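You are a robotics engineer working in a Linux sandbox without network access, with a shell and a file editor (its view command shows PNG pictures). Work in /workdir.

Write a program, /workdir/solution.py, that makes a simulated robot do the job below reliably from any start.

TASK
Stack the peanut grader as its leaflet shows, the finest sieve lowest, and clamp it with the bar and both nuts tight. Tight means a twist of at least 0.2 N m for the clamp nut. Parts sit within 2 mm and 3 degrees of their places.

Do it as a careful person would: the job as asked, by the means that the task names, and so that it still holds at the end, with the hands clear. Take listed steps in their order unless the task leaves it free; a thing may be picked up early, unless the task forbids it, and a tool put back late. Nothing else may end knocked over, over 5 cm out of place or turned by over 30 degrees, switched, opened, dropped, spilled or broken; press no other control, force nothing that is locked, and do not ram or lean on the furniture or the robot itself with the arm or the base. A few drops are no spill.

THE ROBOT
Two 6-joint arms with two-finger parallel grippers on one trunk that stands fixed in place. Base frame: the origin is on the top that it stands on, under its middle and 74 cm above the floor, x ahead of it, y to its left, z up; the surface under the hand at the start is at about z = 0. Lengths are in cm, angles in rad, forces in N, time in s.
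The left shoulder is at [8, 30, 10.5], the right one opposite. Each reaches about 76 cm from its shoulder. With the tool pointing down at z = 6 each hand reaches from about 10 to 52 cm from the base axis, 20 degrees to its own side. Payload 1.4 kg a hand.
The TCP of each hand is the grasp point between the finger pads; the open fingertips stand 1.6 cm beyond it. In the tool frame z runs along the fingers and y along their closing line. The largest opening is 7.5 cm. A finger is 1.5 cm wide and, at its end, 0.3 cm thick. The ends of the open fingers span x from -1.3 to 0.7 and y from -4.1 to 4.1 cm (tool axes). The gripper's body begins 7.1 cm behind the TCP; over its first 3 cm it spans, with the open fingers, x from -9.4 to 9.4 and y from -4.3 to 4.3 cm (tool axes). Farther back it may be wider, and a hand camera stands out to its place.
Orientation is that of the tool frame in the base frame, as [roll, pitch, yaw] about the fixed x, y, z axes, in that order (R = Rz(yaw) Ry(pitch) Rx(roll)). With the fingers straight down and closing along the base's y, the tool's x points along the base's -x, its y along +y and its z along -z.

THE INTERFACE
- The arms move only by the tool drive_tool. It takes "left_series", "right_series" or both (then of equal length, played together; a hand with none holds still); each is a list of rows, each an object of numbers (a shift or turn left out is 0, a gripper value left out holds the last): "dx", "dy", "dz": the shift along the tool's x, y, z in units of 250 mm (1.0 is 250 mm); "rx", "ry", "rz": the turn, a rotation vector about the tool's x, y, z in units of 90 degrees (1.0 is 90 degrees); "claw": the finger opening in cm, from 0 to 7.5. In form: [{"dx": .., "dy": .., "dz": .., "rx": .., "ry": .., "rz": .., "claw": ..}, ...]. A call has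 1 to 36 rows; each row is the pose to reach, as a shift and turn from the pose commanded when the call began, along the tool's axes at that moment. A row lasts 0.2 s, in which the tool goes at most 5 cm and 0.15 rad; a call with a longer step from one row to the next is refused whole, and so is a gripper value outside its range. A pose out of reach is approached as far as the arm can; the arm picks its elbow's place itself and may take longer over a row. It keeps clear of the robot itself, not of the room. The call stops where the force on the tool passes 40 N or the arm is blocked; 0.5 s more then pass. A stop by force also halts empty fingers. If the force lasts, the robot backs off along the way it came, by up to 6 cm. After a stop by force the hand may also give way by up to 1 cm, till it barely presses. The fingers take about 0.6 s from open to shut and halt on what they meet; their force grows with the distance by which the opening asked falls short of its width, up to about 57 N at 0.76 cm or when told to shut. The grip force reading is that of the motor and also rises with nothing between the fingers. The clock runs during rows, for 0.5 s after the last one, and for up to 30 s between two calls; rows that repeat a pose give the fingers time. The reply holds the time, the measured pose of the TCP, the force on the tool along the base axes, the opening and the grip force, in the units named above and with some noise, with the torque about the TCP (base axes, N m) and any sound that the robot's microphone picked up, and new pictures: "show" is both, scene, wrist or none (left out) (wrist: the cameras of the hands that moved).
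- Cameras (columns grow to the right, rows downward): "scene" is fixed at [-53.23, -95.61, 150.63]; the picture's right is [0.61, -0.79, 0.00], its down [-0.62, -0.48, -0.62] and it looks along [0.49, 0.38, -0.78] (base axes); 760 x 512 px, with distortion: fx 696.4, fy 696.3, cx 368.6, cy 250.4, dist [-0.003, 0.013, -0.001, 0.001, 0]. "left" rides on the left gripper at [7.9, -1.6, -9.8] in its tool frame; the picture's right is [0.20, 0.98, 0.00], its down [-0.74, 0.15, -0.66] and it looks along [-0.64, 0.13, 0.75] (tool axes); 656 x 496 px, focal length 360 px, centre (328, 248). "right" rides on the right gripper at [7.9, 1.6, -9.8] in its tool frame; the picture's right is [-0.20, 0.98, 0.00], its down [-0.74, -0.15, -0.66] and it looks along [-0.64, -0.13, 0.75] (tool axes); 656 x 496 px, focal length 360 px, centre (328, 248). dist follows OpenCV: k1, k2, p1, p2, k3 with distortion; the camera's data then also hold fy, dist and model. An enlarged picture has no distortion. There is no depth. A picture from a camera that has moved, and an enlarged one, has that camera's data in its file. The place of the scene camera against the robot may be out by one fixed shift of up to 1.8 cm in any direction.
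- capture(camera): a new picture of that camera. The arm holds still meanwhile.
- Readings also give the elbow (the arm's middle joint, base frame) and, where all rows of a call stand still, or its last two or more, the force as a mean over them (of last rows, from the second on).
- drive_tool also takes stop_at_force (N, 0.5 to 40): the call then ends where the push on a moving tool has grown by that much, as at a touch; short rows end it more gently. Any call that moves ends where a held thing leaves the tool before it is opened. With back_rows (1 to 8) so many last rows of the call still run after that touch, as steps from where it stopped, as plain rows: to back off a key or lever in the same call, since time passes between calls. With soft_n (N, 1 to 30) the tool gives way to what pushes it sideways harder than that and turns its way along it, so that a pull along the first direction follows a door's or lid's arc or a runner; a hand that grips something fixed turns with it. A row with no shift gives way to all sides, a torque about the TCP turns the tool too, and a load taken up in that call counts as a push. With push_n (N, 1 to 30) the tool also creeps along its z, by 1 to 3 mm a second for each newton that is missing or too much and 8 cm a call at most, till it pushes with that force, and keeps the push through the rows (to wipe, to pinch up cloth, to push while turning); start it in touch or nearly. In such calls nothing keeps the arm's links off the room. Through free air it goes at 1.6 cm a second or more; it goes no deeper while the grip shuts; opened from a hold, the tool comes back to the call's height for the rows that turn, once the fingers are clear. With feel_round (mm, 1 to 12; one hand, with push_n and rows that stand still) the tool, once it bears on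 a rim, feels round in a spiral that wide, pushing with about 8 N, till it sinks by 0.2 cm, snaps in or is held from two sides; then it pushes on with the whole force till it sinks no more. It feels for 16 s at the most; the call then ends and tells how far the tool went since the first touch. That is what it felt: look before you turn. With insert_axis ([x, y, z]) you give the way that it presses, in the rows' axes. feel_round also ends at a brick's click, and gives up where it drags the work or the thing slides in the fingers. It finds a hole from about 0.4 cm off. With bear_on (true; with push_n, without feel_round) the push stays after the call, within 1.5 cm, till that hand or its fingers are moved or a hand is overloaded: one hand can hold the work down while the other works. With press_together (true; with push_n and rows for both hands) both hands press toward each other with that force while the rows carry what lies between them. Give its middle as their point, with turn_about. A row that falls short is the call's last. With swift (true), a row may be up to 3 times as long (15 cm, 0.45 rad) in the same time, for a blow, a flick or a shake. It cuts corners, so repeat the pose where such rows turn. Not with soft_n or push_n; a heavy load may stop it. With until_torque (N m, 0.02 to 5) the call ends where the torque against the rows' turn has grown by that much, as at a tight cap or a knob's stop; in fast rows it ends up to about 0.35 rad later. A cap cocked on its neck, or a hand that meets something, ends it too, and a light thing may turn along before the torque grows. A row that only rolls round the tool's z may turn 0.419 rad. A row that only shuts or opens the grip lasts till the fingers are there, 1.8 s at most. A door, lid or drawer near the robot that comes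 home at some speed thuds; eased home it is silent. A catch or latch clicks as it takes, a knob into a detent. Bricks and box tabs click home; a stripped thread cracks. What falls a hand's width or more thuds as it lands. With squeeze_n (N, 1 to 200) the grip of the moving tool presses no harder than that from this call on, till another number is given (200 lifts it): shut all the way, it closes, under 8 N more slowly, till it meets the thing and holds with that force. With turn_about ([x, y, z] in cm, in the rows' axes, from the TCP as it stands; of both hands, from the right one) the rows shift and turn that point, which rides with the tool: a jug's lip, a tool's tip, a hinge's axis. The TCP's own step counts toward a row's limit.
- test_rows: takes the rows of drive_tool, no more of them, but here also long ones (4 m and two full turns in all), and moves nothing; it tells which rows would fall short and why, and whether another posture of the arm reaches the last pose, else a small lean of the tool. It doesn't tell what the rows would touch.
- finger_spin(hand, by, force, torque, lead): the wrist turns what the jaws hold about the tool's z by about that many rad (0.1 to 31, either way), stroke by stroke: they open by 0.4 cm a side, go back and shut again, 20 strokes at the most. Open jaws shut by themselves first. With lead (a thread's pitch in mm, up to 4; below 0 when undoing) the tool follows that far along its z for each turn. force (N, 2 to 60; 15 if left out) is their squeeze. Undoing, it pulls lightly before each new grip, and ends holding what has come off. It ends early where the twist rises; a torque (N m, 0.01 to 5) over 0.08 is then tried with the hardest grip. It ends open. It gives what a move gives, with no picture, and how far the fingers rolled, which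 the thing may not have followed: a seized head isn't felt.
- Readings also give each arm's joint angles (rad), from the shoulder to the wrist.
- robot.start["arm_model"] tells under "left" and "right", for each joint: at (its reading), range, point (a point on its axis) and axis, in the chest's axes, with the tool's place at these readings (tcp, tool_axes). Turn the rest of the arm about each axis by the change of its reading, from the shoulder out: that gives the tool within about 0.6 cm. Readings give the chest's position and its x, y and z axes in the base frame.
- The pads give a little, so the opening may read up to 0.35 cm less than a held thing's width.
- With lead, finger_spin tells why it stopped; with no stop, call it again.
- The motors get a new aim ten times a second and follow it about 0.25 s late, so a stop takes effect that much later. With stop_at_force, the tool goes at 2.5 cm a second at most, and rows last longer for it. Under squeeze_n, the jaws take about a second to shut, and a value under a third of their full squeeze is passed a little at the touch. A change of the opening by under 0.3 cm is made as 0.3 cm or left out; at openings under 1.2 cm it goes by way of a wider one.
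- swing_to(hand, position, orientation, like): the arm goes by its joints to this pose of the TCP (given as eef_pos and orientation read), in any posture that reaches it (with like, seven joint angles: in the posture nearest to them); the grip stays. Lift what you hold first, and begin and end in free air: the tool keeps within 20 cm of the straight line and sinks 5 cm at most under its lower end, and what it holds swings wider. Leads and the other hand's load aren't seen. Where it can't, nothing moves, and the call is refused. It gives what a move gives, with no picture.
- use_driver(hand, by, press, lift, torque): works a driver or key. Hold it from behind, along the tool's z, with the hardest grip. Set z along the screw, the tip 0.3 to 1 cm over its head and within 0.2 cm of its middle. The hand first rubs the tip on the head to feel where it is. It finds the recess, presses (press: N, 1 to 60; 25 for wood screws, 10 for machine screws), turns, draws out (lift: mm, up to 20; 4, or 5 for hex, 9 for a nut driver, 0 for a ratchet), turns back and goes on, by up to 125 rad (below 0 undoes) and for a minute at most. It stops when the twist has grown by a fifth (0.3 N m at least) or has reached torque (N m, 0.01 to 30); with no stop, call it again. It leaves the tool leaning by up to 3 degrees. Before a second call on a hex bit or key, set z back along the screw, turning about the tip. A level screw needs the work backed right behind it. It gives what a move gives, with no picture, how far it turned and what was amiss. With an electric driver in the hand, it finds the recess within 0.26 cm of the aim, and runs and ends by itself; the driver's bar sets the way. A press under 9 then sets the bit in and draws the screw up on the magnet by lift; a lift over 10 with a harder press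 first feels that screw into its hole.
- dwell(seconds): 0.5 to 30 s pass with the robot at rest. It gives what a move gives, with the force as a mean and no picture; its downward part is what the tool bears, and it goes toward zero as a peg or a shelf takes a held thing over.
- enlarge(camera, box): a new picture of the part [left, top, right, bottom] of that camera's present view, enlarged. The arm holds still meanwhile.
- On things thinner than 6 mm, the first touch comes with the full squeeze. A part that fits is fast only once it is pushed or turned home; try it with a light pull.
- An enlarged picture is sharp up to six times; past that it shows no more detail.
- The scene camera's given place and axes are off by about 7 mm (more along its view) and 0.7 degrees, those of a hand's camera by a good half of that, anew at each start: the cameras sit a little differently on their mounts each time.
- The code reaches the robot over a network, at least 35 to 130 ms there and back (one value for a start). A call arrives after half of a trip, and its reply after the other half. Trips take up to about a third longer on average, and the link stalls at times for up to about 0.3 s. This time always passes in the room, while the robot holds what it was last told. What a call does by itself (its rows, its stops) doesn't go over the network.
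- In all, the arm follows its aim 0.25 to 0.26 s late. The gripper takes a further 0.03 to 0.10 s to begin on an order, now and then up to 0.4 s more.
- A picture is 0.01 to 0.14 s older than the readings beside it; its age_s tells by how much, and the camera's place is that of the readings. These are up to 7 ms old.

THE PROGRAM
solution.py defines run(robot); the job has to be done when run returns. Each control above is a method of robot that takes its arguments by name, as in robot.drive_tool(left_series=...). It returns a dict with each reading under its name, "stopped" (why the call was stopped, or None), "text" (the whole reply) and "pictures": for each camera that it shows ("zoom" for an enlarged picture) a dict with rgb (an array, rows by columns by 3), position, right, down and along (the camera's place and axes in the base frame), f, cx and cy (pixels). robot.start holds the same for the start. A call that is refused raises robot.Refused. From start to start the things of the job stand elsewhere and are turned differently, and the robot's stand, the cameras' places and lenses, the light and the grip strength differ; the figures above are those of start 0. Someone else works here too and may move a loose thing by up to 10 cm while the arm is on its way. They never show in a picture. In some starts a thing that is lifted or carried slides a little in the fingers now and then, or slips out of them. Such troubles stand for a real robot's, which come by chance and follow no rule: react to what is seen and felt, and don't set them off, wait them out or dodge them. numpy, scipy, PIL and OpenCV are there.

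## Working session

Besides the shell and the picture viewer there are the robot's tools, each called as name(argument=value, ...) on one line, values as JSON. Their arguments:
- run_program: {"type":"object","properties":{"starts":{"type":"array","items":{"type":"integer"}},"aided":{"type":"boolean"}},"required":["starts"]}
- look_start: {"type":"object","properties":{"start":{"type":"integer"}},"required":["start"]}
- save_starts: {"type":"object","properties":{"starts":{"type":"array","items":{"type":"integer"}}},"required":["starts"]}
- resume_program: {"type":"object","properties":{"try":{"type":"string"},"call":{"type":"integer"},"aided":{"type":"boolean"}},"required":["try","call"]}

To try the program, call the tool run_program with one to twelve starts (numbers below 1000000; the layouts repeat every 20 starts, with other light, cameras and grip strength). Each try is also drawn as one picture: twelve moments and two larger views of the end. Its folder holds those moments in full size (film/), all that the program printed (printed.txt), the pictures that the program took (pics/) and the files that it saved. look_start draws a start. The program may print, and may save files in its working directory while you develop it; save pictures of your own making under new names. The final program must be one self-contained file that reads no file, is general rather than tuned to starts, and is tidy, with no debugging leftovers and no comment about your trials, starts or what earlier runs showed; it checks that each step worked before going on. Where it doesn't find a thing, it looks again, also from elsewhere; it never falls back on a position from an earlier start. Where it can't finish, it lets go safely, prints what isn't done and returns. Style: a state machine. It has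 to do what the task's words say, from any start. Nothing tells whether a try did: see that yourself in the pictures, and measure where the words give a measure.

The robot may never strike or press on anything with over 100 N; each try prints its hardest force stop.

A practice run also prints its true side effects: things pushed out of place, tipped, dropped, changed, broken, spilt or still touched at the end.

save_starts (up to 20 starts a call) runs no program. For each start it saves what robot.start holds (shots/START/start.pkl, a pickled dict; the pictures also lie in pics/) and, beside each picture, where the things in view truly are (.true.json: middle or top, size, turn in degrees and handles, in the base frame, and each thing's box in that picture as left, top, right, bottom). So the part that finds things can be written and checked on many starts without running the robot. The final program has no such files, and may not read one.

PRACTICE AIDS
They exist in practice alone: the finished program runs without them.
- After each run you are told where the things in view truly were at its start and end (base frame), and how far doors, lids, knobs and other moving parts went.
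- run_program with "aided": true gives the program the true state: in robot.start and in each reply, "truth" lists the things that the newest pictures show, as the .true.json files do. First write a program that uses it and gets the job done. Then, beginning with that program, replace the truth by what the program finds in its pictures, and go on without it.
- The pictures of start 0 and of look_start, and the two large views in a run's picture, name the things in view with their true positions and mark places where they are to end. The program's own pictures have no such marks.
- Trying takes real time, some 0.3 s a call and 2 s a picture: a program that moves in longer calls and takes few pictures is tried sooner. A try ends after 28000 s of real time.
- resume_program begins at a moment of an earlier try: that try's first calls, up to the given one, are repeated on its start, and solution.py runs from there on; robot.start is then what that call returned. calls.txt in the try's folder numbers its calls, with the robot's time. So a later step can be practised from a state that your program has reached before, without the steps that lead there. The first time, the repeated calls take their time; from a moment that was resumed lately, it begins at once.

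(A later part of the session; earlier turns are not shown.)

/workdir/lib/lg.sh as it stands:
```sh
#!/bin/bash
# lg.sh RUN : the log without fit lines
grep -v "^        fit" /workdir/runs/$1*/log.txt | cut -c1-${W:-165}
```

```bash
cd /workdir; cat src/30_world.py src/70_eyes.py; cat lib/dev.py
```

```text
# ---------------------------------------------------------------------------------------------------
# What stands where, and how the hands get about in it

ROOMY = 4.0
CLUTTER = BOARD_TOP + RING_HEIGHT
CEILING = 58.0
MAST = [Tube(0, 6.0, 0, 9), Tube(0, 4.0, 0, 80)]
ARM_FOOT = [Box(4.5, 10.0, 0, 1.2)]
ARM_COLUMN = [Tube(0, 6.8, 0, 16)]
LEAFLET = [Box(23.0, 1.0, 0, 33.0)]
LEAFLET_SLOPE = 33 * DEG
WORK_MIDDLE, WORK_HALF = np.array([33.0, -7.0]), np.array([27.0, 56.0])
UNKNOWN = [Box(14.0, 70.0, 0, BOARD_TOP + POST_TOP)]


@dataclass
class Load:
    """A thing in the hand, with its pose in the tool's frame."""
    name: str
    frame: np.ndarray
    measured: bool = False


@dataclass
class World:
    arms: dict = field(default_factory=dict)
    things: dict = field(default_factory=dict)
    built: list = field(default_factory=list)
    empty_places: list = field(default_factory=list)

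    def supposing(self, name, frame):
        """The world as it would be with a thing in another pose or, without one, gone."""
        things = {other: at for other, at in (self.things | {name: frame}).items() if at is not None}
        return replace(self, things=things)

    def leaflet(self):
        """The frame of the leaflet, were it to stand right behind the board."""
        board = self.things["board"]
        along = wrap(bearing(board[:3, 0]) + np.pi / 2, np.pi) - np.pi / 2
        return flat(*board[:2, 3], 0, along) @ pose(turn(0, -LEAFLET_SLOPE), [0, BOARD_HALF[1] + 1, 0])

    def is_open(self, name, frames):
        """Whether a part can lie in these poses: not in another thing's place, and not where a close look showed none."""
        shape, centres = SHAPES[name], centre_of(name, frames)
        along, behind, _ = np.moveaxis(apply(inverse(self.leaflet()), centres), -1, 0)
        free = (centres[..., 2] > -1) & ((behind < -2.8) | (np.abs(along) > LEAFLET[0].half_x))
        known = [(other, centre_of(other, at)) for other, at in self.things.items() if other != name]
        for other, centre in known + self.empty_places:
            if SHAPES[other].height == shape.height and other in PARTS:
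                free &= norm(centres - centre) > min(2.2, 0.45 * shape.radius + 0.9)
        for other, _ in known:
            solids, at = SHAPES[other].solids, self.things[other]
            on_top = (centres[..., 2] > at[2, 3] + shape.height / 2 + 0.5) | (other == "board")
            aside = distance(solids, at, centres * [1, 1, 0] + (at[2, 3] + 0.3) * UP) > 0.5 * shape.radius * shape.round
            free &= (on_top | aside) & (distance(solids, at, centres) > -0.3)
        return free

    def sinking(self, name):
        """How far a thing seems to be sunk into the board or the table, which is an error of sight."""
        balls = SHAPES[name].balls
        points = apply(self.things[name], balls[:, :3])
        ground = BOARD_TOP * (edge_gap(self.things["board"], points) > 0.5)
        return max(0.0, (ground + balls[:, 3] - points[:, 2]).max())

    def bearers(self, frame):
        """The stand and what is stacked on it, if the pose lies on them."""
        stand = self.things["stand"]
        if frame[2, 3] < stand[2, 3] + 1 or norm(frame[:2, 3] - stand[:2, 3]) > 10:
            return set()
        return {name for name, at in self.things.items()
                if name != "board" and at[2, 3] < frame[2, 3] and norm(at[:2, 3] - stand[:2, 3]) < 2}

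    def obstacles(self, arm):
        """Name, solids, frame, radius and height of all that this arm must keep off."""
        for name, frame in self.things.items():
            shape = SHAPES[name]
            yield name, shape.solids, frame, shape.radius, shape.height + shape.radius * slant(frame)
        yield "mast", MAST, np.eye(4), 6, 80
        for other in self.arms.values():
            base = arm_base(other.hand) * [1, 1, 0]
            yield "foot", ARM_FOOT, flat(*base), 11, 1.2
            way = (other.tool[:3, 3] - base) * [1, 1, 0]
            if other is arm:
                yield "column", ARM_COLUMN, flat(*base), 7, 16
            else:
                half = norm(way) / 2 + 8
                yield "arm", [Box(half, 7.0, 0, 55)], flat(*(base + way / 2), bearing(way)), half + 4, 55
        if "board" in self.things:
            yield "leaflet", LEAFLET, self.leaflet(), 32, 30
        else:
            yield "unknown", UNKNOWN, flat(40, 0, 0), 75, 22

    def clearance(self, arm, tools, opening, load=None, touch=None, floor=0.0):
        """How far the arm and its load stay from everything and from its joints' limits, up to ROOMY.

        With touch (the things that the fingers are meant to meet), the fingers may also come near the table.
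        """
        tools = np.asarray(tools)
        joints = joints_for(arm.hand, tools.reshape(-1, 4, 4))
        result = np.minimum(ROOMY, joint_room(joints - arm.offsets))
        live = np.flatnonzero(result > -8)
        fingers, body = finger_balls(opening), body_balls(arm.hand, opening)
        balls = [fingers, body]
        if load is not None:
            carried = SHAPES[load.name].balls
            balls.append(np.column_stack([apply(load.frame, carried[:, :3]), carried[:, 3]]))
        balls = np.vstack(balls)
        links, link_sizes = link_balls(skeleton(arm.hand, joints[live])[1])
        points = np.concatenate([apply(tools.reshape(-1, 4, 4)[live], balls[:, :3]), links], 1)
        sizes = np.r_[balls[:, 3], link_sizes]
        is_finger, is_link = np.arange(len(sizes)) < len(fingers), np.arange(len(sizes)) >= len(balls)
        to_floor = np.where(is_finger & (touch is not None), 8.0, 1.0)
        x, y, bottom = points[..., 0], points[..., 1], points[..., 2] - sizes
        middle = self.things["board"][1, 3] if "board" in self.things else np.nan
        walls = np.min([np.fmax(middle + 60, 42) - y, y - np.fmin(middle - 70, -42), CEILING - points[..., 2]], axis=0)
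        gaps = np.minimum((bottom - floor * ~is_link) * to_floor, walls - sizes)
        for name, solids, frame, radius, height in self.obstacles(arm):
            if load is not None and name == load.name:
                continue
            reach = radius + ROOMY + sizes
            if name in ("column", "foot"):
                reach[is_link] = 0
            elif touch is not None and name in touch:
                reach[is_finger] = 0
            near = np.nonzero((bottom < frame[2, 3] + height + ROOMY) & (np.abs(x - frame[0, 3]) < reach)
                              & (np.abs(y - frame[1, 3]) < reach))
            gap = distance(solids, frame, points[near]) - sizes[near[1]]
            gaps[near] = np.minimum(gaps[near], gap * to_floor[near[1]] if name == "board" else gap)
        camera = points[:, len(fingers) + len(body) - 1, None]
        own = (norm(camera - links[:, :8]) - link_sizes[:8]).min(1, initial=99) - 2.5
        result[live] = np.minimum(result[live], np.minimum(gaps.min(1), own))
        return result.reshape(tools.shape[:-2])

    def route(self, arm, goal, want):
        """A way for the tool to the goal, short and, with a load, low, with the room wanted or as near to it as can be."""
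        ends = np.array([to_params(arm.tool), to_params(goal)])
        scale = np.array([1, 1, 1, 13, 15, 15])

        def trace(vias, count):
            corners = np.concatenate([np.tile(ends[0], (len(vias), 1, 1)), vias, np.tile(ends[1], (len(vias), 1, 1))], 1)
            marks = np.cumsum(np.pad(norm(np.diff(corners, axis=1) * scale) + 1e-6, ((0, 0), (1, 0))), 1)
            along = marks[:, -1:] * np.linspace(0, 1, count + 1)
            shares = np.clip((along[..., None] - marks[:, None, :-1]) / np.diff(marks)[:, None], 0, 1)
            return ends[0] + shares @ np.diff(corners, axis=1), along

        def judge(vias, count, want):
            params, along = trace(vias, count)
            room = self.clearance(arm, from_params(params), arm.opening, arm.load, floor=CLUTTER + 0.8 - want)
            need = np.minimum(want, np.minimum(room[:, :1] + 0.3 * along, room[:, -1:] + 0.3 * (along[:, -1:] - along)))
            lack = np.maximum(need - room, 0)
            cost = along[:, -1] * (1 + 30 * (lack ** 2).mean(1)) + 30 * lack.max(1)
            return cost + (0 if arm.load is None else 2 * params[..., 2].mean(1)), lack.max(1), along[:, -1]

        thirds = ends[0] + np.array([[1 / 3], [2 / 3]]) * (ends[1] - ends[0])
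        back = np.array([np.r_[-tool[:3, 2], 0, 0, 0] for tool in (arm.tool, goal)])
        vias = np.array([thirds] + [ends + [0, 0, rise, 0, 0.02 * rise, 0] for rise in (3, 6, 10, 15)]
                        + [ends + 3 * back, ends + 8 * back])
        jitter = np.array([6, 6, 5, 0.3, 0.15, 0.03])
        length = norm((ends[1] - ends[0]) * scale)
        for attempt in range(30):
            count, wanted = int(length / 2.5) + 8, max(1.1, want - 0.12 * max(0, attempt - 3))
            cost, _, lengths = judge(vias, count, wanted)
            order = np.argsort(cost)[:10]
            best, length = vias[order[:1]], lengths[order[0]]
            if attempt not in (1, 2) and judge(best, 3 * count, wanted)[1][0] < 0.25 + 0.015 * attempt:
                return from_params(trace(best, int(length / 2.2) + 1)[0][0, 1:])
            noise = RANDOM.normal(size=(130, 2, 6)) * jitter * RANDOM.choice([0.25, 0.6, 1.3, 2.2], (130, 1, 1))
            vias = np.concatenate([vias[order], vias[RANDOM.choice(order, 130)] + noise])
        raise Trouble(f"the {arm.hand} hand finds no free way")


# ---------------------------------------------------------------------------------------------------
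# Finding and measuring things

VIEWS = 3


def is_sound(fit, matched=0.45, seen=0.2):
    return fit.matched > matched and fit.seen > seen and fit.evidence > 0.55 * fit.seen


def best_of(fits):
    return max((fit for fit in fits if fit is not None), key=lambda fit: fit.merit, default=None)


def closest_of(fits):
    return max(fits, key=lambda fit: fit.closeness)


class Eyes:
    """Keeps the world's things up to date from the three cameras."""

    def __init__(self, robot, world):
        self.robot, self.world = robot, world
        self.calibration = Calibration(world)
        picture = robot.start["pictures"]["scene"]
        self.scene_camera, self.scene_gains = camera_pose(picture), white_balance(picture["rgb"])

    def without_robot(self, shot):
        """Blank the arms in a shot; a hand's own gripper is blanked already."""
        for arm in self.world.arms.values():
            links, gripper = arm_balls(arm.hand, arm.joints + arm.offsets, arm.opening)
            shot.blank_balls(links if arm is shot.arm else np.vstack([links, gripper]))
        return shot

    def overview(self, count=2):
        """The work area from the scene camera, put together from count by count enlarged pictures."""
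        whole = self.robot.start["pictures"]["scene"]
        size = np.array(whole["rgb"].shape[1::-1])
        middle, half = self.area()
        corners = np.column_stack(grid(*np.transpose([middle - half, middle + half]), [0, 5]))
        pixels = np.clip(Shot(whole, self.scene_camera, self.scene_gains).pixels(corners), 0, size)
        span = size * np.clip((np.ptp(pixels, axis=0) / size).max(), 0.4, 1)
        first, tile = np.clip((pixels.min(0) + pixels.max(0) - span) / 2, 0, size - span), span / count
        tiles = [[self.robot.enlarge(camera="scene", box=np.r_[corner, corner + tile].tolist())["pictures"]["zoom"]
                  for corner in (first + tile * [column, row] for column in range(count))] for row in range(count)]
        rgb = np.vstack([np.hstack([picture["rgb"] for picture in row]) for row in tiles])
        return self.without_robot(Shot(tiles[0][0] | {"rgb": rgb}, self.scene_camera, self.scene_gains))

    def area(self):
        """The middle and the half sides of the rectangle in which things may lie."""
        if "board" not in self.world.things:
            return WORK_MIDDLE, WORK_HALF
        return np.array([WORK_MIDDLE[0], self.world.things["board"][1, 3]]), np.array([WORK_HALF[0], 49.0])

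    def recall(self, shots):
        """The shots, with their cameras where the calibration now puts them."""
        for shot in shots:
            shot.camera = self.calibration.camera(shot, self.calibration.state)
        return shots

    def calibrate_mount(self, arm, picture):
        shapes = {"fingers": finger_shape(arm.opening)}
        shot = arm.shot(picture, masked=False)
        fit = locate(shot, {"fingers": arm.tool}, ["fingers"], spread(0.45, 0.45, 0.7, 0.7), shapes=shapes)
        if fit.matched > 0.5:
            self.calibration.observe(shot, lambda state: self.calibration.tool(shot, state), fit)

    def find_stand(self, shots):
        """Find the stand anywhere in the shots, and learn from all that show it."""
        fits = {}
        for shot in shots:
            guesses = scan([shot], "stand", WORK_MIDDLE + [4, 0], (14, 35), BOARD_TOP, 3)
            fits[shot] = best_of(self.fit_stand(shot, {"stand": guess}) for guess in guesses)
        shots = sorted((shot for shot in shots if fits[shot] is not None), key=lambda shot: -fits[shot].merit)
        if not shots or not is_sound(fits[shots[0]], 0.55, 0.4):
            raise Trouble("the stand is not in sight")
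        frame = fits[shots[0]].frame
        self.world.things["stand"] = flat(*frame[:2, 3], BOARD_TOP, bearing(frame[:3, 0]))
        self.calibration.reset_stand(frame, 5.0, 8 * DEG)
        for shot in shots:
            self.learn_stand(*self.recall([shot]), may_have_moved=False)

    def fit_stand(self, shot, scene):
        """Fit the stand, with what is built on it, from a rough guess."""
        names, fits = list(scene), []
        for doubt in (spread(1.5, 1.2, 2.5, 5), spread(0.7, 0.7, 2, 3)):
            fits.append(locate(shot, scene | self.carried(shot.arm), names, doubt))
            scene = {name: fits[-1].frame @ inverse(scene["stand"]) @ scene[name] for name in names}
        return best_of(fits)

    def see_stand(self, shot, bare):
        """Fit the stand, bare or with what is built on it, where it is expected."""
        scene = self.world.things | self.carried(shot.arm)
        names = [name for name in ["stand"] + self.world.built * (not bare)
                 if name not in NUTS and shot.shows(apply(scene[name], SHAPES[name].edges[0][:, :3])).mean() > 0.2]
        if "stand" not in names:
            scene["posts"], names = scene.pop("stand"), ["posts"] + names
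        doubt = 2 * self.calibration.doubt(shot) + spread(0.1, 0.05, 0.2, 0.4)
        fit = locate(shot, scene, names, doubt)
        if fit.matched < 0.7 and fit.seen > 0.2:
            wider = locate(shot, scene, names, 4 * doubt)
            return wider if wider.closeness > fit.closeness + 0.1 else fit
        return fit

    def seek_stand(self, shot, may_have_moved):
        """Look for the stand all round the place where it was thought to be."""
        things, calibration = self.world.things, self.calibration
        stand, fits = things["stand"], []
< truncated lines 280-375 >
... z in heights for frame in scan(shots, name, middle, half, z, 10, True, self.world)]
        fits = [self.verify(name, frame, shots, doubt) for frame, doubt in guesses]
        self.debug = fits
        fits = [fit for fit in fits if is_sound(fit, 0.5, 0.3) and fit.evidence > 1.05 * fit.seen and self.world.is_open(name, fit.frame)]
        return max(fits, key=lambda fit: fit.merit / (fit.seen + 0.3), default=None)

    def spot(self, name, shots, middle, half, heights=(0.0,)):
        """Search shots for a loose part and note its place; gives whether it was found."""
        self.world.things.pop(name, None)
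        fit = self.search(name, shots, middle, half)
        if fit is None or name in NUTS and fit.matched < 0.68:
            fit = best_of([fit, self.search(name, shots, middle, half, heights)])
        if fit is not None:
            self.world.things[name] = fit.frame
        return fit is not None

    def review(self, shot):
        """Follow up loose parts that the shot no longer shows in their places; gives whether any had moved."""
        things, moved = self.world.things, False
        for name in PARTS:
            if name in self.world.built or name not in things or things[name][2, 3] > 2 * BOARD_TOP:
                continue
            old = locate(shot, things, [name], spread(0.7, 0.3, 1, 0.01 if SHAPES[name].round else 3), rough=True)
            if old.seen > 0.5 and not is_sound(old, 0.6):
                new = self.search(name, [shot], things[name][:2, 3], (14, 14))
                if new is not None and is_sound(new, 0.6) and new.merit > old.merit + 0.6:
                    things[name], moved = new.frame, True
        return moved

    def measure(self, name, shot):
        """A close look at a part before it is gripped; gives whether it is there."""
        things, shape = self.world.things, SHAPES[name]
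        frame = things[name]
        yaw = 0.01 if shape.round and slant(frame) < TUMBLED else 4

        def near(guess):
            return locate(shot, things | {name: guess}, [name], spread(0.7, 0.3, 1 if slant(guess) < 2 * DEG else 4, yaw))

        fit = near(frame)
        if frame[2, 3] < 2 * BOARD_TOP and slant(frame) < TUMBLED and edge_gap(things["board"], frame[:3, 3]) < shape.radius + 1:
            rests = self.resting(name, fit.frame, 0.6) if is_sound(fit, 0.55) else self.resting(name, frame)
            plausible = [fit] if slant(fit.frame) < 4 * DEG or len(rests) > 1 else []
            fit = best_of([near(rest) for rest in rests] + plausible)
        if not is_sound(fit, 0.55, 0.4):
            fit = best_of([fit, locate(shot, things, [name], spread(1.3, 0.8, 7, yaw))])
        if name in NUTS and not is_sound(fit, 0.8, 0.4):
            fit = best_of([fit, self.search(name, [shot], frame[:2, 3], (7, 7), [0.0])])
        if is_sound(fit, 0.45, 0.3):
            things[name] = fit.frame
        return is_sound(fit, 0.45, 0.3)

    def in_hand(self, arm, shot):
        """Measure how the load lies in the fingers, allowing for more and more slip; gives whether it was seen there."""
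        name = arm.load.name
        tool = shot.camera @ inverse(arm.mount)
        frame = tool @ clamped(arm.load)
        grip = pose(frame[:3, :3], apply(tool, np.array([0, 0, 0.8])))
        axes = np.kron(np.eye(2), tool[:3, :3])
        fits = []
        for scale in (0.3, 1, 2, 4, 5, 6, 7)[not arm.load.measured:]:
            slide = 0.1 if name == "bar" or name in NUTS else 0.15
            slack = np.array([slide, 0.02, slide, 0.4 * DEG, 2 * DEG, 0.4 * DEG]) * scale + [0, 0.02, 0, 0.4 * DEG, 0, 0.4 * DEG]
            fits.append(locate(shot, self.world.things | {name: frame}, [name], axes @ np.diag(slack ** 2) @ axes.T, grip))
            fit = max(fits, key=lambda fit: fit.closeness - 0.3 * norm(fit.step[:3]))
            if is_sound(fit, 0.88 if scale < 1 else 0.8 if scale < 4 else 0.65):
                break
        if is_sound(fit):
            arm.load = Load(name, inverse(tool) @ fit.frame @ inverse(grip) @ frame, True)
        return is_sound(fit)

    def placed(self, name, shot, stand, expected):
        """A part's pose on the stand, in the stand's axes, from a shot that shows the stand at that pose; or None."""
        change = stand @ inverse(self.world.things["stand"])
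        scene = {other: change @ frame for other, frame in self.world.things.items()} | {name: stand @ expected}
        yaw = 0.01 if SHAPES[name].round else 2
        fit = locate(shot, scene, [name], spread(0.2, 0.2, 1.5, yaw))
        if not is_sound(fit, 0.7):
            fit = closest_of([fit, locate(shot, scene, [name], spread(0.6, 0.6, 5, 3 * yaw))])
        return inverse(stand) @ fit.frame if is_sound(fit, 0.45) else None
import sys,time,pickle,copy,traceback; sys.path.insert(0,'/workdir'); sys.path.insert(0,'/workdir/lib')
import main as m; from main import *
from feas import from_truth
np.set_printoptions(precision=2,suppress=True,linewidth=200)
STD=('t:','stops so far','left_','right_','chest','head pan','right joints allow','left joints allow')
LOG=None
def log(*a):
    global LOG
    if LOG is None: LOG=open('log.txt','w')
    print(*a,file=LOG,flush=True)
class Tap:
    def __init__(s,robot): s.r=robot; s.n=0; s.start=robot.start; s.Refused=robot.Refused; s.truth=robot.start.get('truth'); s.t=0
    def __getattr__(s,k):
        f=getattr(s.r,k)
        def g(**a):
            r=f(**a); s.n+=1; x=[l for l in r['text'].split('\n') if not l.startswith(STD) and l.strip() and 'picture' not in l]; s.truth=r.pop('truth',None) or s.truth; s.t=r.get('t',s.t)
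            if k not in('capture','enlarge') and (x or r['stopped']): log(f'      [{s.n} {k}]',r['stopped'],' | '.join(x)[:300])
            return r
        return g
SHOTS=[]
def extra(shot):
    a=getattr(shot,'arm',None)
    return a and dict(command=None if a.command is None else joints_for(a.hand,a.command),reply={k:v for k,v in a.reply.items() if k.startswith(a.hand)},mount=a.mount,given=a.given_mount,offsets=a.offsets,load=a.load and (a.load.name,a.load.frame))
def install(tap):
    init=Shot.__init__
    def shot_init(s,p,c,g):
        init(s,p,c,g); s.id=len(SHOTS); s.call=tap.n; s.truth=tap.truth; SHOTS.append(None)
    Shot.__init__=shot_init
    loc=m.locate
    def locate_(shot,scene,names,cov,frame=None,shapes=SHAPES,rough=False):
        f=loc(shot,scene,names,cov,frame,shapes,rough); f.shot=shot.id
        if SHOTS[shot.id] is None:
            SHOTS[shot.id]=1; pickle.dump(dict(jpg=cv2.imencode('.png',shot.rgb)[1],f=shot.focal,c=shot.centre+.5,gains=shot.gains,free=np.packbits(shot.free),hand=getattr(getattr(shot,'arm',None),'hand','scene'),truth=shot.truth,call=shot.call,joints=getattr(shot,'joints',None),extra=extra(shot)),open(f's{shot.id}.pkl','wb'))
        pickle.dump((shot.id,shot.camera,dict(scene),list(names),cov,frame,None if shapes is SHAPES else shapes,copy.copy(f)),open('fits.pkl','ab')); locate_.n+=1
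        log(f'        fit {locate_.n-1} s{shot.id} {names[0]}{"+" if len(names)>1 else ""} ev {f.evidence:.2f} cl {f.closeness:.2f} m {f.matched:.2f} seen {f.seen:.2f} step {f.step[:3]} {f.step[3:]/DEG}')
        return f
    locate_.n=0; m.locate=locate_
def errors(job,tap,names=None):
    if not tap.truth: return ''
    L=from_truth(tap.start['truth'])|from_truth(tap.truth) if not job.world.built else from_truth(tap.truth); out=[]
    L|={k:v for k,v in from_truth(tap.start['truth']).items() if k in NUTS and not job.world.built}
    for n,T in job.world.things.items():
        if names and n not in names: continue
        c=[L[k] for k in (NUTS if n in NUTS else [n]) if k in L]
        if c:
            e=min((T[:3,3]-x[:3,3] for x in c),key=norm); out.append(f'{n} {e}')
    return ' '.join(out)
def true_rel(tap,name):
    """true pose of a part in the true stand's axes"""
    if not tap.truth: return ''
    L=from_truth(tap.truth)
    c=[k for k in (NUTS if name in NUTS else [name]) if k in L]
    if 'stand' in L: tap.stand=L['stand']
    if not c or not hasattr(tap,'stand'): return ''
    k=max(c,key=lambda k:L[k][2,3]); return f'TRUE {apply(inverse(tap.stand),L[k][:3,3])} tilt {slant(L[k])/DEG:.0f}'
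def snapshot(job):
    w=job.world
    return dict(things=dict(w.things),built=list(w.built),state=job.eyes.calibration.state.copy(),cov=job.eyes.calibration.covariance.copy(),scene=job.eyes.scene_camera,sg=job.eyes.scene_gains,
      arms={h:dict(lag=a.lag.copy(),command=a.command,load=a.load,gains=a.gains,given_mount=a.given_mount) for h,a in w.arms.items()},tight=list(job.tight),stops=dict(job.stops),name=job.name,pictures=job.robot.start['pictures'])
MOVES=[]; T0=time.time()
def instrument(tap,stop=None):
    def wrapm(cls,n,post):
        f=getattr(cls,n)
        def g(s,*a,**k):
            r=f(s,*a,**k); post(s,r,*a); return r
        g.__name__=n; setattr(cls,n,g)
    wrapm(Job,'sight',lambda s,r:log(f'    sight [{tap.n}] {r[:3]} {r[3:]/DEG} load {s.plan.arm.load.frame[:3,3]} F {s.plan.arm.reply[s.plan.arm.hand+"_wrist_force"]} {true_rel(tap,s.name)}'))
    wrapm(Eyes,'placed',lambda s,r,n,*a:log(f'    placed [{tap.n}] {n}',None if r is None else f'{r[:3,3]} tilt {slant(r)/DEG:.1f}',true_rel(tap,n)))
    wrapm(Arm,'shut',lambda s,r,*a:log(f'    shut [{tap.n}] {s.opening}'))
    pt=m.plan_transfer
    def pt_(*a,f=pt):
        p=f(*a); log(f'    plan {p.name} {p.arm.hand} lean {p.lean/DEG:.0f} side {p.side} pick {p.heading/DEG:.0f} place {to_params(p.goal@p.hold)[3:5]/DEG} final {p.final} goal {p.goal[:3,3]} slant {slant(p.goal)/DEG:.0f}'); return p
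    m.plan_transfer=pt_; pr=m.plan_righting; m.plan_righting=lambda *a:pt_(*a,f=pr)
    bs=m.best_stroke
    def bs_(*a):
        r=bs(*a); log(f'    stroke {r.arm.hand} lean {r.lean/DEG:.0f} {r.first/DEG:.0f}..{r.last/DEG:.0f} merit {r.merit:.1f}'); return r
    m.best_stroke=bs_
    ro=World.route
    def ro_(s,arm,goal,want):
        try: return ro(s,arm,goal,want)
        except Trouble:
            pickle.dump((s.things,s.built,{h:(a.tool,a.offsets,a.mount,a.opening,a.load) for h,a in s.arms.items()},arm.hand,goal,want),open(f'route{tap.n}.pkl','wb')); raise
    World.route=ro_
    fo=Arm.follow
    def fo_(s,t,free=True):
        fo(s,t,free)
        if not free and len(t)<=3 and s.opening<2.9 and s.load is None: log(f'    piece [{tap.n}] twist {s.twist} F {s.reply[s.hand+"_wrist_force"]} grip {s.reply[s.hand+"_grasp_force"]} lag {offset(s.tool,t[-1])[:3]} {offset(s.tool,t[-1])[5]/DEG:.1f}')
    Arm.follow=fo_
    wrapm(Arm,'feel_round',lambda s,r,*a:log(f'    felt [{tap.n}] t={tap.t:.0f}'))
    rl=Arm.relax
    def rl_(s):
        log(f'    relax [{tap.n}] twist {s.twist} F {s.reply[s.hand+"_wrist_force"]} grip {s.reply[s.hand+"_grasp_force"]}'); rl(s)
    Arm.relax=rl_
    wrapm(Job,'take_nut',lambda s,r:log(f'    idle {s.spin.idles} drift {s.spin.drift}'))
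    sd=Arm.send; se=Arm.settle
    def sd_(s,c,*a,**k):
        q0=s.joints; sd(s,c,*a,**k); MOVES.append((tap.n,s.hand,q0,joints_for(s.hand,np.asarray(c)),s.joints,getattr(s,'aim',None)))
    def se_(s,goal,*a):
        s.aim=joints_for(s.hand,goal)-s.offsets; n=tap.n; e0=offset(s.tool,goal); se(s,goal,*a); s.aim=None; e=offset(s.tool,goal)
        log(f'        settle {tap.n-n} calls {e0[:3]} -> {e[:3]} {e[3:]/DEG}')
    Arm.send=sd_; Arm.settle=se_
def drive(robot,stop=lambda job,name:False,resume=None):
    tap=Tap(robot)
    if resume: tap.start=dict(robot.start,pictures=pickle.load(open(resume,'rb')).get('pictures') or pickle.load(open('/workdir/shots/19/start.pkl','rb'))['pictures'])
    install(tap); instrument(tap); job=Job(tap); st=job.lift_hands; seq=[]
    if resume:
        S=pickle.load(open(resume,'rb')); w=job.world; w.things=S['things']; w.built=S['built']; job.tight=S['tight']; c=job.eyes.calibration; c.state=S['state']; c.covariance=S['cov']
        job.eyes.scene_camera=S['scene']; job.calibrated=True; job.eyes.scene_gains=S['sg']
        for h,a in w.arms.items(): a.__dict__.update(S['arms'][h])
        for n in ['stand']+w.built:
            T=w.things[n]; w.things[n]=flat(*T[:2,3],BOARD_TOP+PLATE_TOP+NESTING*STACK.index(n) if n in STACK else T[2,3],bearing(T[:3,0]))
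        c.publish(); st=job.choose
    try:
      while st is not None:
        nm=st.__name__
        if nm=='choose': pickle.dump(snapshot(job),open(f'snap{tap.n}.pkl','wb'))
        if stop(job,nm): break
        log(f'{nm} {job.name} [{tap.n}] t={tap.t:.0f} cpu={time.process_time():.0f} real={time.time()-T0:.0f}'); seq.append((nm,job.name))
        try: st=st()
        except (Trouble,tap.Refused) as e:
            log('  TROUBLE',e); print(f'[{tap.n}] {nm}: {e}'); job.trouble,st=e,job.recover
        if nm in('take_stock','survey'): log('  ',errors(job,tap,None if nm=='take_stock' else ['stand','board']),'MISSING',[n for n in PARTS if n not in job.world.things])
    except Exception: traceback.print_exc(file=sys.stdout); log(traceback.format_exc())
    pickle.dump(MOVES,open('moves.pkl','wb'))
    if tap.truth:
        tap.capture(camera='scene'); L=from_truth(tap.truth)
        if 'stand' in L: print('END',' '.join(f"{n[:3]} {apply(inverse(L['stand']),L[n][:3,3])+[0,0,.05]}" for n in PARTS if n in L))
    print('built',len(job.world.built),'tight',len(job.tight),'setbacks',job.setbacks,'calls',tap.n,'t',tap.t,f'cpu {time.process_time():.0f}')
    return job
def quick_nuts():
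    tn=Job.turn_nut
    def turn_nut(s):
        if s.spin.count<2: return tn(s)
        arm=s.spin.stroke.arm; s.see_nut(arm); s.tight.append(s.name); arm.line(shifted(arm.tool,2.5*UP)); return s.choose
    Job.turn_nut=turn_nut
def pack(sh): return dict(png=cv2.imencode('.png',sh.rgb)[1],f=sh.focal,c=sh.centre+.5,gains=sh.gains,free=np.packbits(sh.free),camera=sh.camera,hand=getattr(sh.arm,'hand','scene'))
def stock_dump():
    """stop after take_stock and save all that it works on"""
    sp=Eyes.spot; keep={}
    def spot(s,name,shots,*a):
        if not keep:
            s.robot.capture(camera='scene'); keep['x']=1
            pickle.dump(dict(shots=[pack(x) for x in shots],small=pack(s.overview(1)),things=dict(s.world.things),truth=s.robot.truth,arms={h:(a.tool,a.offsets,a.mount) for h,a in s.world.arms.items()}),open('stock.pkl','wb'))
        return sp(s,name,shots,*a)
    Eyes.spot=spot
def which(robot):
    """the snapshot that belongs to the moment this run was resumed from"""
    import glob,re
    t=robot.start.get('t',0)
    if t<1: return None
    here={h:np.array(robot.start[h+'_eef_pos']) for h in SIDE}; best=(9,None)
    for f in glob.glob('/workdir/runs/0[3-9]*/log.txt')+glob.glob('/workdir/runs/1*/log.txt'):
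        for n,tt in re.findall(r'^choose .*\[(\d+)\] t=(\d+)',open(f).read(),re.M):
            if abs(int(tt)-t)<1.1:
                p=f.replace('log.txt',f'snap{n}.pkl'); S=pickle.load(open(p,'rb'))
                d=sum(norm(S['arms'][h]['command'][:3,3]-here[h]) for h in SIDE if S['arms'][h]['command'] is not None)
                best=min(best,(d,p))
    print('resume',best); return best[1]
```

```bash
cd /workdir; cat src/20_shapes.py | sed -n 1,204p; cat lib/lean.py lib/held.py
```

```text
# ---------------------------------------------------------------------------------------------------
# The things. Each has its origin in the middle of its underside; stand and bar lie along their x.

BOARD_TOP, BOARD_HALF = 1.2, np.array([38.0, 17.0])
POST_X, POST_TOP, SHOULDER, PLATE_TOP, COLLAR = 7.0, 20.3, 18.0, 1.4, 0.5
RING_HEIGHT, SKIRT, WALL_MIDDLE = 3.4, 0.65, 4.85
LID_HEIGHT, BAR_HEIGHT, NUT_HEIGHT, NUT_RADIUS = 2.8, 1.2, 1.4, 1.4
BAR_CORNERS = vector(*grid([-8.6, 8.6], [-1.2, 1.2], [0, BAR_HEIGHT]))
STACK = ("pan", "blue", "green", "yellow", "red", "lid")
SIEVES = STACK[1:-1]
NUTS = ("first nut", "second nut")
PARTS = STACK + ("bar",) + NUTS


@dataclass
class Box:
    half_x: float
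    half_y: float
    low: float
    high: float

    def distance(self, x, y, z):
        return outside(np.abs(x) - self.half_x, np.abs(y) - self.half_y, np.maximum(self.low - z, z - self.high))

    def blocks(self, points, rays, near, far):
        for axis, half in enumerate((self.half_x, self.half_y)):
            near, far = clip_rays(points[:, axis], rays[:, axis], -half, half, near, far)
        return near < far


@dataclass
class Tube:
    inner: float
    outer: float
    low: float
    high: float
    x: float = 0.0

    def distance(self, x, y, z):
        radius = np.hypot(x - self.x, y)
        across = np.maximum(radius - self.outer, self.inner - radius) if self.inner else radius - self.outer
        return outside(across, np.maximum(self.low - z, z - self.high))

    def blocks(self, points, rays, near, far):
        start = points[:, :2] - [self.x, 0]
        a, b, c = (rays[:, :2] ** 2).sum(1), (start * rays[:, :2]).sum(1), (start ** 2).sum(1)
        root = np.sqrt(np.maximum(b * b - a * (c - (self.outer - GRAZE) ** 2), 0))
        near, far = np.maximum(near, (-b - root) / a), np.minimum(far, (-b + root) / a)
        widest = np.maximum(near * (a * near + 2 * b), far * (a * far + 2 * b)) + c
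        return (near < far) & (widest > (self.inner + GRAZE) ** 2 * (self.inner > 0))


GRAZE = 0.04


def outside(*gaps):
    """The signed distance from a solid, given the gaps to it along its axes."""
    return np.sqrt(sum(np.maximum(gap, 0) ** 2 for gap in gaps)) + np.minimum(np.max(gaps, axis=0), 0)


def clip_rays(start, rate, low, high, near, far):
    first, last = (low + GRAZE - start) / rate, (high - GRAZE - start) / rate
    return np.maximum(near, np.minimum(first, last)), np.minimum(far, np.maximum(first, last))


def circle(radius, z, count, x=0.0):
    """Edge points as rows of place and direction."""
    angle = (np.arange(count) + 0.5) * 2 * np.pi / count
    return vector(x + radius * np.cos(angle), radius * np.sin(angle), z, -np.sin(angle), np.cos(angle), 0)


def segment(start, end, count):
    start, way = np.array(start, float), np.subtract(end, start)
    places = start + (np.arange(count)[:, None] + 0.5) / count * way
    return np.hstack([places, np.tile(way / norm(way), (count, 1))])


def rectangle(half_x, half_y, z, count_x, count_y):
    return np.vstack([segment([-half_x, s * half_y, z], [half_x, s * half_y, z], count_x) for s in (1, -1)]
                     + [segment([s * half_x, -half_y, z], [s * half_x, half_y, z], count_y) for s in (1, -1)])


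def flanks(tube, eye, count):
    """The two lines that bound a tube as the eye sees it."""
    toward = eye[:2] - [tube.x, 0]
    angles = bearing(toward) + np.array([1, -1]) * np.arccos(min(1, tube.outer / (norm(toward) + 1e-9)))
    return np.vstack([segment([x, y, tube.low], [x, y, tube.high], count)
                      for x, y in zip(tube.x + tube.outer * np.cos(angles), tube.outer * np.sin(angles))])


@dataclass
class Shape:
    """Solids for collisions and occlusion, edges and coloured spots for vision, balls for carrying."""
    solids: list
    edges: list
    outlines: list
    spots: dict
    balls: np.ndarray = None
    height: float = 0.0
    radius: float = 0.0
    round: bool = True


def rim_balls(z, size):
    return np.column_stack([circle(5 - size, z, 28)[:, :3], np.full(28, size)])


def ring_shape(colour):
    wall = Tube(4.71, 5.0, SKIRT, RING_HEIGHT)
    faces = [circle(radius, z, 16) for radius in (4.69, 5.0) for z in (1.3, 2.7)]
    return Shape([wall, Tube(0, 4.6, 0, SKIRT)],
                 [circle(4.98, 3.38, 56), circle(4.72, 3.31, 56), circle(5.0, 0.68, 32), circle(4.6, 0.1, 48), circle(4.7, 1.0, 32)],
                 [(wall, 10)],
                 {colour: np.vstack(faces), "not " + colour: circle(5.9, 0, 20)},
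                 np.vstack([rim_balls(z, 0.6) for z in (0.6, 2.8)]), RING_HEIGHT, 5.0)


def lid_shape():
    knob = Tube(0, 1.35, 1.0, LID_HEIGHT)
    return Shape([Tube(0, 5.0, SKIRT, 1.0), Tube(0, 4.6, 0, SKIRT), knob],
                 [circle(5.0, 1.0, 64), circle(1.35, LID_HEIGHT, 24), circle(1.35, 1.0, 24)], [(knob, 6)],
                 {"steel": np.vstack([circle(2.8, 1.0, 12), circle(4.2, 1.0, 16)]), "not steel": circle(5.9, 0, 20),
                  "black": np.vstack([circle(0.7, LID_HEIGHT, 8), circle(1.35, 1.9, 12)])},
                 rim_balls(0.5, 0.5), LID_HEIGHT, 5.0)


def bar_shape():
    holes = [circle(0.5, z, 16, x) for x in (POST_X, -POST_X) for z in (0, BAR_HEIGHT)]
    corners = [segment(low, high, 4) for low, high in BAR_CORNERS.reshape(4, 2, 3)]
    beyond = [segment([9.6 * x, 1.2 * y, BAR_HEIGHT], [13 * x, 1.2 * y, BAR_HEIGHT], 4) for x in (1, -1) for y in (1, -1)]
    return Shape([Box(8.6, 1.2, 0, BAR_HEIGHT)],
                 [rectangle(8.6, 1.2, BAR_HEIGHT, 16, 7), rectangle(8.6, 1.2, 0, 12, 7)] + holes + corners, [],
                 {"steel": rectangle(5.5, 0.6, BAR_HEIGHT, 10, 1), "not steel": rectangle(9.6, 2.2, 0, 10, 2),
                  "not edge": np.vstack(beyond)},
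                 np.vstack([chain([-8, y, 0.6], [8, y, 0.6], 17, 0.6) for y in (0.6, -0.6)]), BAR_HEIGHT, 8.7, False)


def nut_shape():
    head = Tube(0.43, NUT_RADIUS, 0.4, NUT_HEIGHT)
    return Shape([head, Tube(0.43, 0.85, 0, 0.4)],
                 [circle(1.37, NUT_HEIGHT - 0.01, 28), circle(1.37, 0.41, 28), circle(0.83, 0, 16), circle(0.42, NUT_HEIGHT - 0.03, 10)],
                 [(head, 4)],
                 {"black": np.vstack([circle(0.9, NUT_HEIGHT, 10), circle(NUT_RADIUS, 0.9, 12), circle(1.1, 0.4, 10)]),
                  "not black": np.vstack([circle(2.2, 0, 12), circle(2.2, NUT_HEIGHT, 12)])},
                 np.column_stack([circle(0.7, 0.7, 6)[:, :3], np.full(6, 0.7)]), NUT_HEIGHT, NUT_RADIUS)


def stand_shape():
    posts = [Tube(0, 0.69, PLATE_TOP, SHOULDER, x) for x in (POST_X, -POST_X)]
    studs = [Tube(0, 0.39, SHOULDER, POST_TOP - 0.3, x) for x in (POST_X, -POST_X)]
    edges = [rectangle(9.46, 6.21, PLATE_TOP - GRAZE, 30, 20), rectangle(9.46, 6.21, 0, 15, 10)]
    edges += [circle(radius, z, 32) for radius in (4.74, 5.24) for z in (PLATE_TOP, PLATE_TOP + COLLAR)]
    edges += [circle(radius, z, 10, x) for x in (POST_X, -POST_X)
              for radius, z in ((0.69, SHOULDER), (0.69, PLATE_TOP), (0.3, POST_TOP))]
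    slate = [rectangle(8.6, 5.5, PLATE_TOP, 8, 5), circle(3.0, PLATE_TOP, 10)]
    return Shape([Box(9.46, 6.21, 0, PLATE_TOP - GRAZE), Tube(4.74, 5.24, 1.0, PLATE_TOP + COLLAR)] + posts + studs,
                 edges, [(post, 24) for post in posts] + [(stud, 4) for stud in studs],
                 {"slate": np.vstack(slate), "not slate": rectangle(10.6, 7.3, 0, 9, 6)},
                 None, POST_TOP, 11.4, False)


def posts_shape():
    """The stand without its plate, for pictures that show only its upper part."""
    stand = stand_shape()
    edges = [circle(radius, z, 16, x) for x in (POST_X, -POST_X) for radius, z in ((0.69, SHOULDER), (0.3, POST_TOP))]
    return replace(stand, edges=edges, outlines=[(tube, count + 6) for tube, count in stand.outlines], spots={})


def board_shape():
    return Shape([Box(*BOARD_HALF, 0, BOARD_TOP)],
                 [rectangle(*BOARD_HALF, BOARD_TOP, 70, 32), rectangle(*BOARD_HALF, 0, 35, 16)], [],
                 {"wood": rectangle(*BOARD_HALF - 1.5, BOARD_TOP, 30, 14), "not wood": rectangle(*BOARD_HALF + 1.5, 0, 30, 14)},
                 None, BOARD_TOP, 41.7, False)


SHAPES = {"board": board_shape(), "stand": stand_shape(), "posts": posts_shape(), "pan": ring_shape("steel"),
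          "lid": lid_shape(), "bar": bar_shape(),
          **{name: ring_shape(name) for name in SIEVES}, **{name: nut_shape() for name in NUTS}}


def distance(solids, frame, points):
    x, y, z = np.moveaxis((points - frame[:3, 3]) @ frame[:3, :3], -1, 0)
    return np.min([solid.distance(x, y, z) for solid in solids], axis=0)


def centre_of(name, frame):
    return apply(frame, SHAPES[name].height / 2 * UP)


def edge_gap(board, points):
    """How far inside the board's edge the points lie."""
    return (BOARD_HALF - np.abs(apply(inverse(board), points)[..., :2])).min(-1)


def hidden(solids, frame, points, eye):
    """Which points the solids hide from the eye."""
    back = inverse(frame)
    points = apply(back, points)
    rays = apply(back, eye) - points
    rays[np.abs(rays) < 1e-9] = 1e-9
    out = np.zeros(len(points), bool)
    for solid in solids:
        out |= solid.blocks(points, rays, *clip_rays(points[:, 2], rays[:, 2], solid.low, solid.high, 0, 1))
    return out
"""lean.py RUN CALL : which of the arm's balls are nearest to which things after that call"""
import sys,glob,pickle; sys.path.insert(0,'/workdir/lib')
from feas import *
from vf import rundir,fits
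np.set_printoptions(precision=1,suppress=True,linewidth=200)
d=rundir(sys.argv[1]); M=pickle.load(open(d+'/moves.pkl','rb')); F=fits(d)
metas={}
for f in F:
    if f[0] not in metas: metas[f[0]]=(pickle.load(open(f'{d}/s{f[0]}.pkl','rb')),f[2])
for call in map(int,sys.argv[2:]):
    n,hand,q0,cmd,q,aim=[x for x in M if x[0]==call][0]
    sid=min((s for s in metas if metas[s][0]['hand']==hand and 'board' in metas[s][1]),key=lambda s:abs(metas[s][0]['call']-call)); meta,scene=metas[sid]
    off=meta['extra']['offsets']; tool,places=skeleton(hand,q+off); L,R=link_balls(places)
    w=World(); w.things={k:v for k,v in scene.items() if k!='posts'}
    print('call',call,hand,'shot',sid,'tool',to_params(tool)[:3],to_params(tool)[3:]/DEG,'q',np.round(q,2).tolist()); print(' places',places.tolist() and np.round(places,1).tolist())
    out=[]
    for name,frame,solids in [(k,v,SHAPES[k].solids) for k,v in scene.items()]+[('leaflet',w.leaflet(),LEAFLET),('mast',np.eye(4),MAST)]:
        g=distance(solids,frame,L)-R; out.append((g.min(),name,g.argmin()))
    print(' ',[(round(g,1),n,int(i)) for g,n,i in sorted(out)[:4]])
import sys,pickle; sys.path.insert(0,'/workdir/lib')
from vf import *
np.set_printoptions(precision=3,suppress=True,linewidth=200)
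d=rundir(sys.argv[1]); M=pickle.load(open(d+'/moves.pkl','rb'))
for call in map(int,sys.argv[2:]):
    for n,hand,q0,cmd,q,aim in M:
        if n==call: print(n,hand,'rows',len(cmd),'q',q,'cmd-q',cmd[-1]-q,'moved',q-q0,'pos err',(forward(hand,cmd[-1])-forward(hand,q))[:3,3],'tool',to_params(forward(hand,q))[:3].round(1),(to_params(forward(hand,q))[3:]/DEG).round())
```

```bash
cd /workdir; lib/lg.sh 037_start15 | sed -n 1,60p; ls runs/037_start15 | head -30; ls runs/037_start15/film
```

```text
lift_hands None [0] t=0 cpu=1 real=0
survey None [6] t=12 cpu=1 real=8
   stand [ 0.02 -1.06 -0.05] board [-0.44 -1.11  0.  ] MISSING ['pan', 'blue', 'green', 'yellow', 'red', 'lid', 'bar', 'first nut', 'second nut']
calibrate None [21] t=52 cpu=14 real=68
take_stock None [39] t=110 cpu=17 real=107
   stand [ 0.11 -1.03 -0.05] board [-0.   -1.12  0.  ] blue [ 1.28 -1.41 -0.63] green [-0.41 -1.23 -0.23] yellow [ 0.67 -0.31  0.23] red [ 1.33 -0.51 -0.17] lid [-0.
choose None [58] t=164 cpu=43 real=227
reach pan [59] t=164 cpu=43 real=239
    plan pan left lean 45 side -1.0 pick -85 place [-30.  45.] final True goal [ 39.71 -12.83   2.6 ] slant 0
grasp pan [63] t=202 cpu=44 real=250
        settle 0 calls [ 0.06 -0.11 -0.17] -> [ 0.06 -0.11 -0.17] [-0.01  0.12  0.22]
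    shut [67] 0.35
carry pan [69] t=211 cpu=45 real=261
    sight [71] [ 9.38  7.13 -2.43] [ 0.56 -1.73  1.11] load [2.   4.79 2.22] F [-3.5, 13.1, -3.7] TRUE [ -0.04 -11.81   3.15] tilt 0
  TROUBLE the left hand is held back
recover pan [72] t=218 cpu=46 real=272
carry pan [74] t=221 cpu=46 real=277
    sight [76] [ 9.73  7.12 -1.82] [-0.31 -0.96  0.4 ] load [2.02 4.8  2.3 ] F [-3.2, 13.3, -5.3] TRUE [ -0.31 -11.98   2.55] tilt 0
  TROUBLE the left hand is held back
recover pan [77] t=227 cpu=46 real=286
carry pan [79] t=230 cpu=47 real=291
    sight [81] [ 9.51  7.01 -2.1 ] [ 0.1  -0.4   0.39] load [2.01 4.81 2.32] F [-3.8, 13.6, -4.5] TRUE [ -0.26 -11.76   2.85] tilt 0
  TROUBLE the left hand is held back
recover pan [82] t=236 cpu=47 real=301
    relax [85] twist 0.02 F [-0.6, -0.6, 5.2] grip 51.1
find pan [88] t=250 cpu=48 real=320
reach pan [96] t=279 cpu=49 real=339
    plan pan left lean 45 side -1.0 pick -35 place [-30.  45.] final True goal [ 39.71 -12.83   2.6 ] slant 0
grasp pan [100] t=295 cpu=50 real=349
        settle 0 calls [ 0.05 -0.02 -0.03] -> [ 0.05 -0.02 -0.03] [-0.09  0.02 -0.04]
    shut [104] 0.38
carry pan [106] t=304 cpu=51 real=359
    sight [108] [ 9.55  6.93 -2.43] [ 0.51 -1.19  0.03] load [2.02 4.74 2.12] F [-3.4, 13.9, -4.5] TRUE [ -0.38 -11.91   3.15] tilt 0
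  TROUBLE the left hand is held back
recover pan [109] t=315 cpu=53 real=375
carry pan [111] t=318 cpu=53 real=380
    sight [113] [ 9.38  7.04 -2.1 ] [-0.49 -0.14  0.24] load [1.98 4.79 2.2 ] F [-2.9, 13.7, -4.8] TRUE [ -0.12 -11.74   2.85] tilt 0
  TROUBLE the left hand is held back
recover pan [114] t=324 cpu=53 real=390
carry pan [116] t=327 cpu=54 real=395
    sight [118] [ 9.44  6.97 -2.24] [ 0.02 -0.9  -0.07] load [1.99 4.72 2.16] F [-3.5, 13.1, -5.7] TRUE [ -0.19 -11.68   2.95] tilt 0
  TROUBLE the left hand is held back
recover pan [119] t=333 cpu=54 real=405
    relax [122] twist 0.03 F [-0.1, -0.3, 5.0] grip 50.9
calls.txt
film
film.png
fits.pkl
log.txt
moves.pkl
pics
printed.txt
s0.pkl
s1.pkl
s10.pkl
s11.pkl
s12.pkl
s13.pkl
s14.pkl
s15.pkl
s16.pkl
s17.pkl
s20.pkl
s21.pkl
s22.pkl
s23.pkl
s24.pkl
s25.pkl
s27.pkl
s29.pkl
s30.pkl
s31.pkl
s32.pkl
s33.pkl
00_0s.png
01_23s.png
02_40s.png
03_79s.png
04_98s.png
05_122s.png
06_149s.png
07_190s.png
08_227s.png
09_279s.png
10_329s.png
11_349s.png
```

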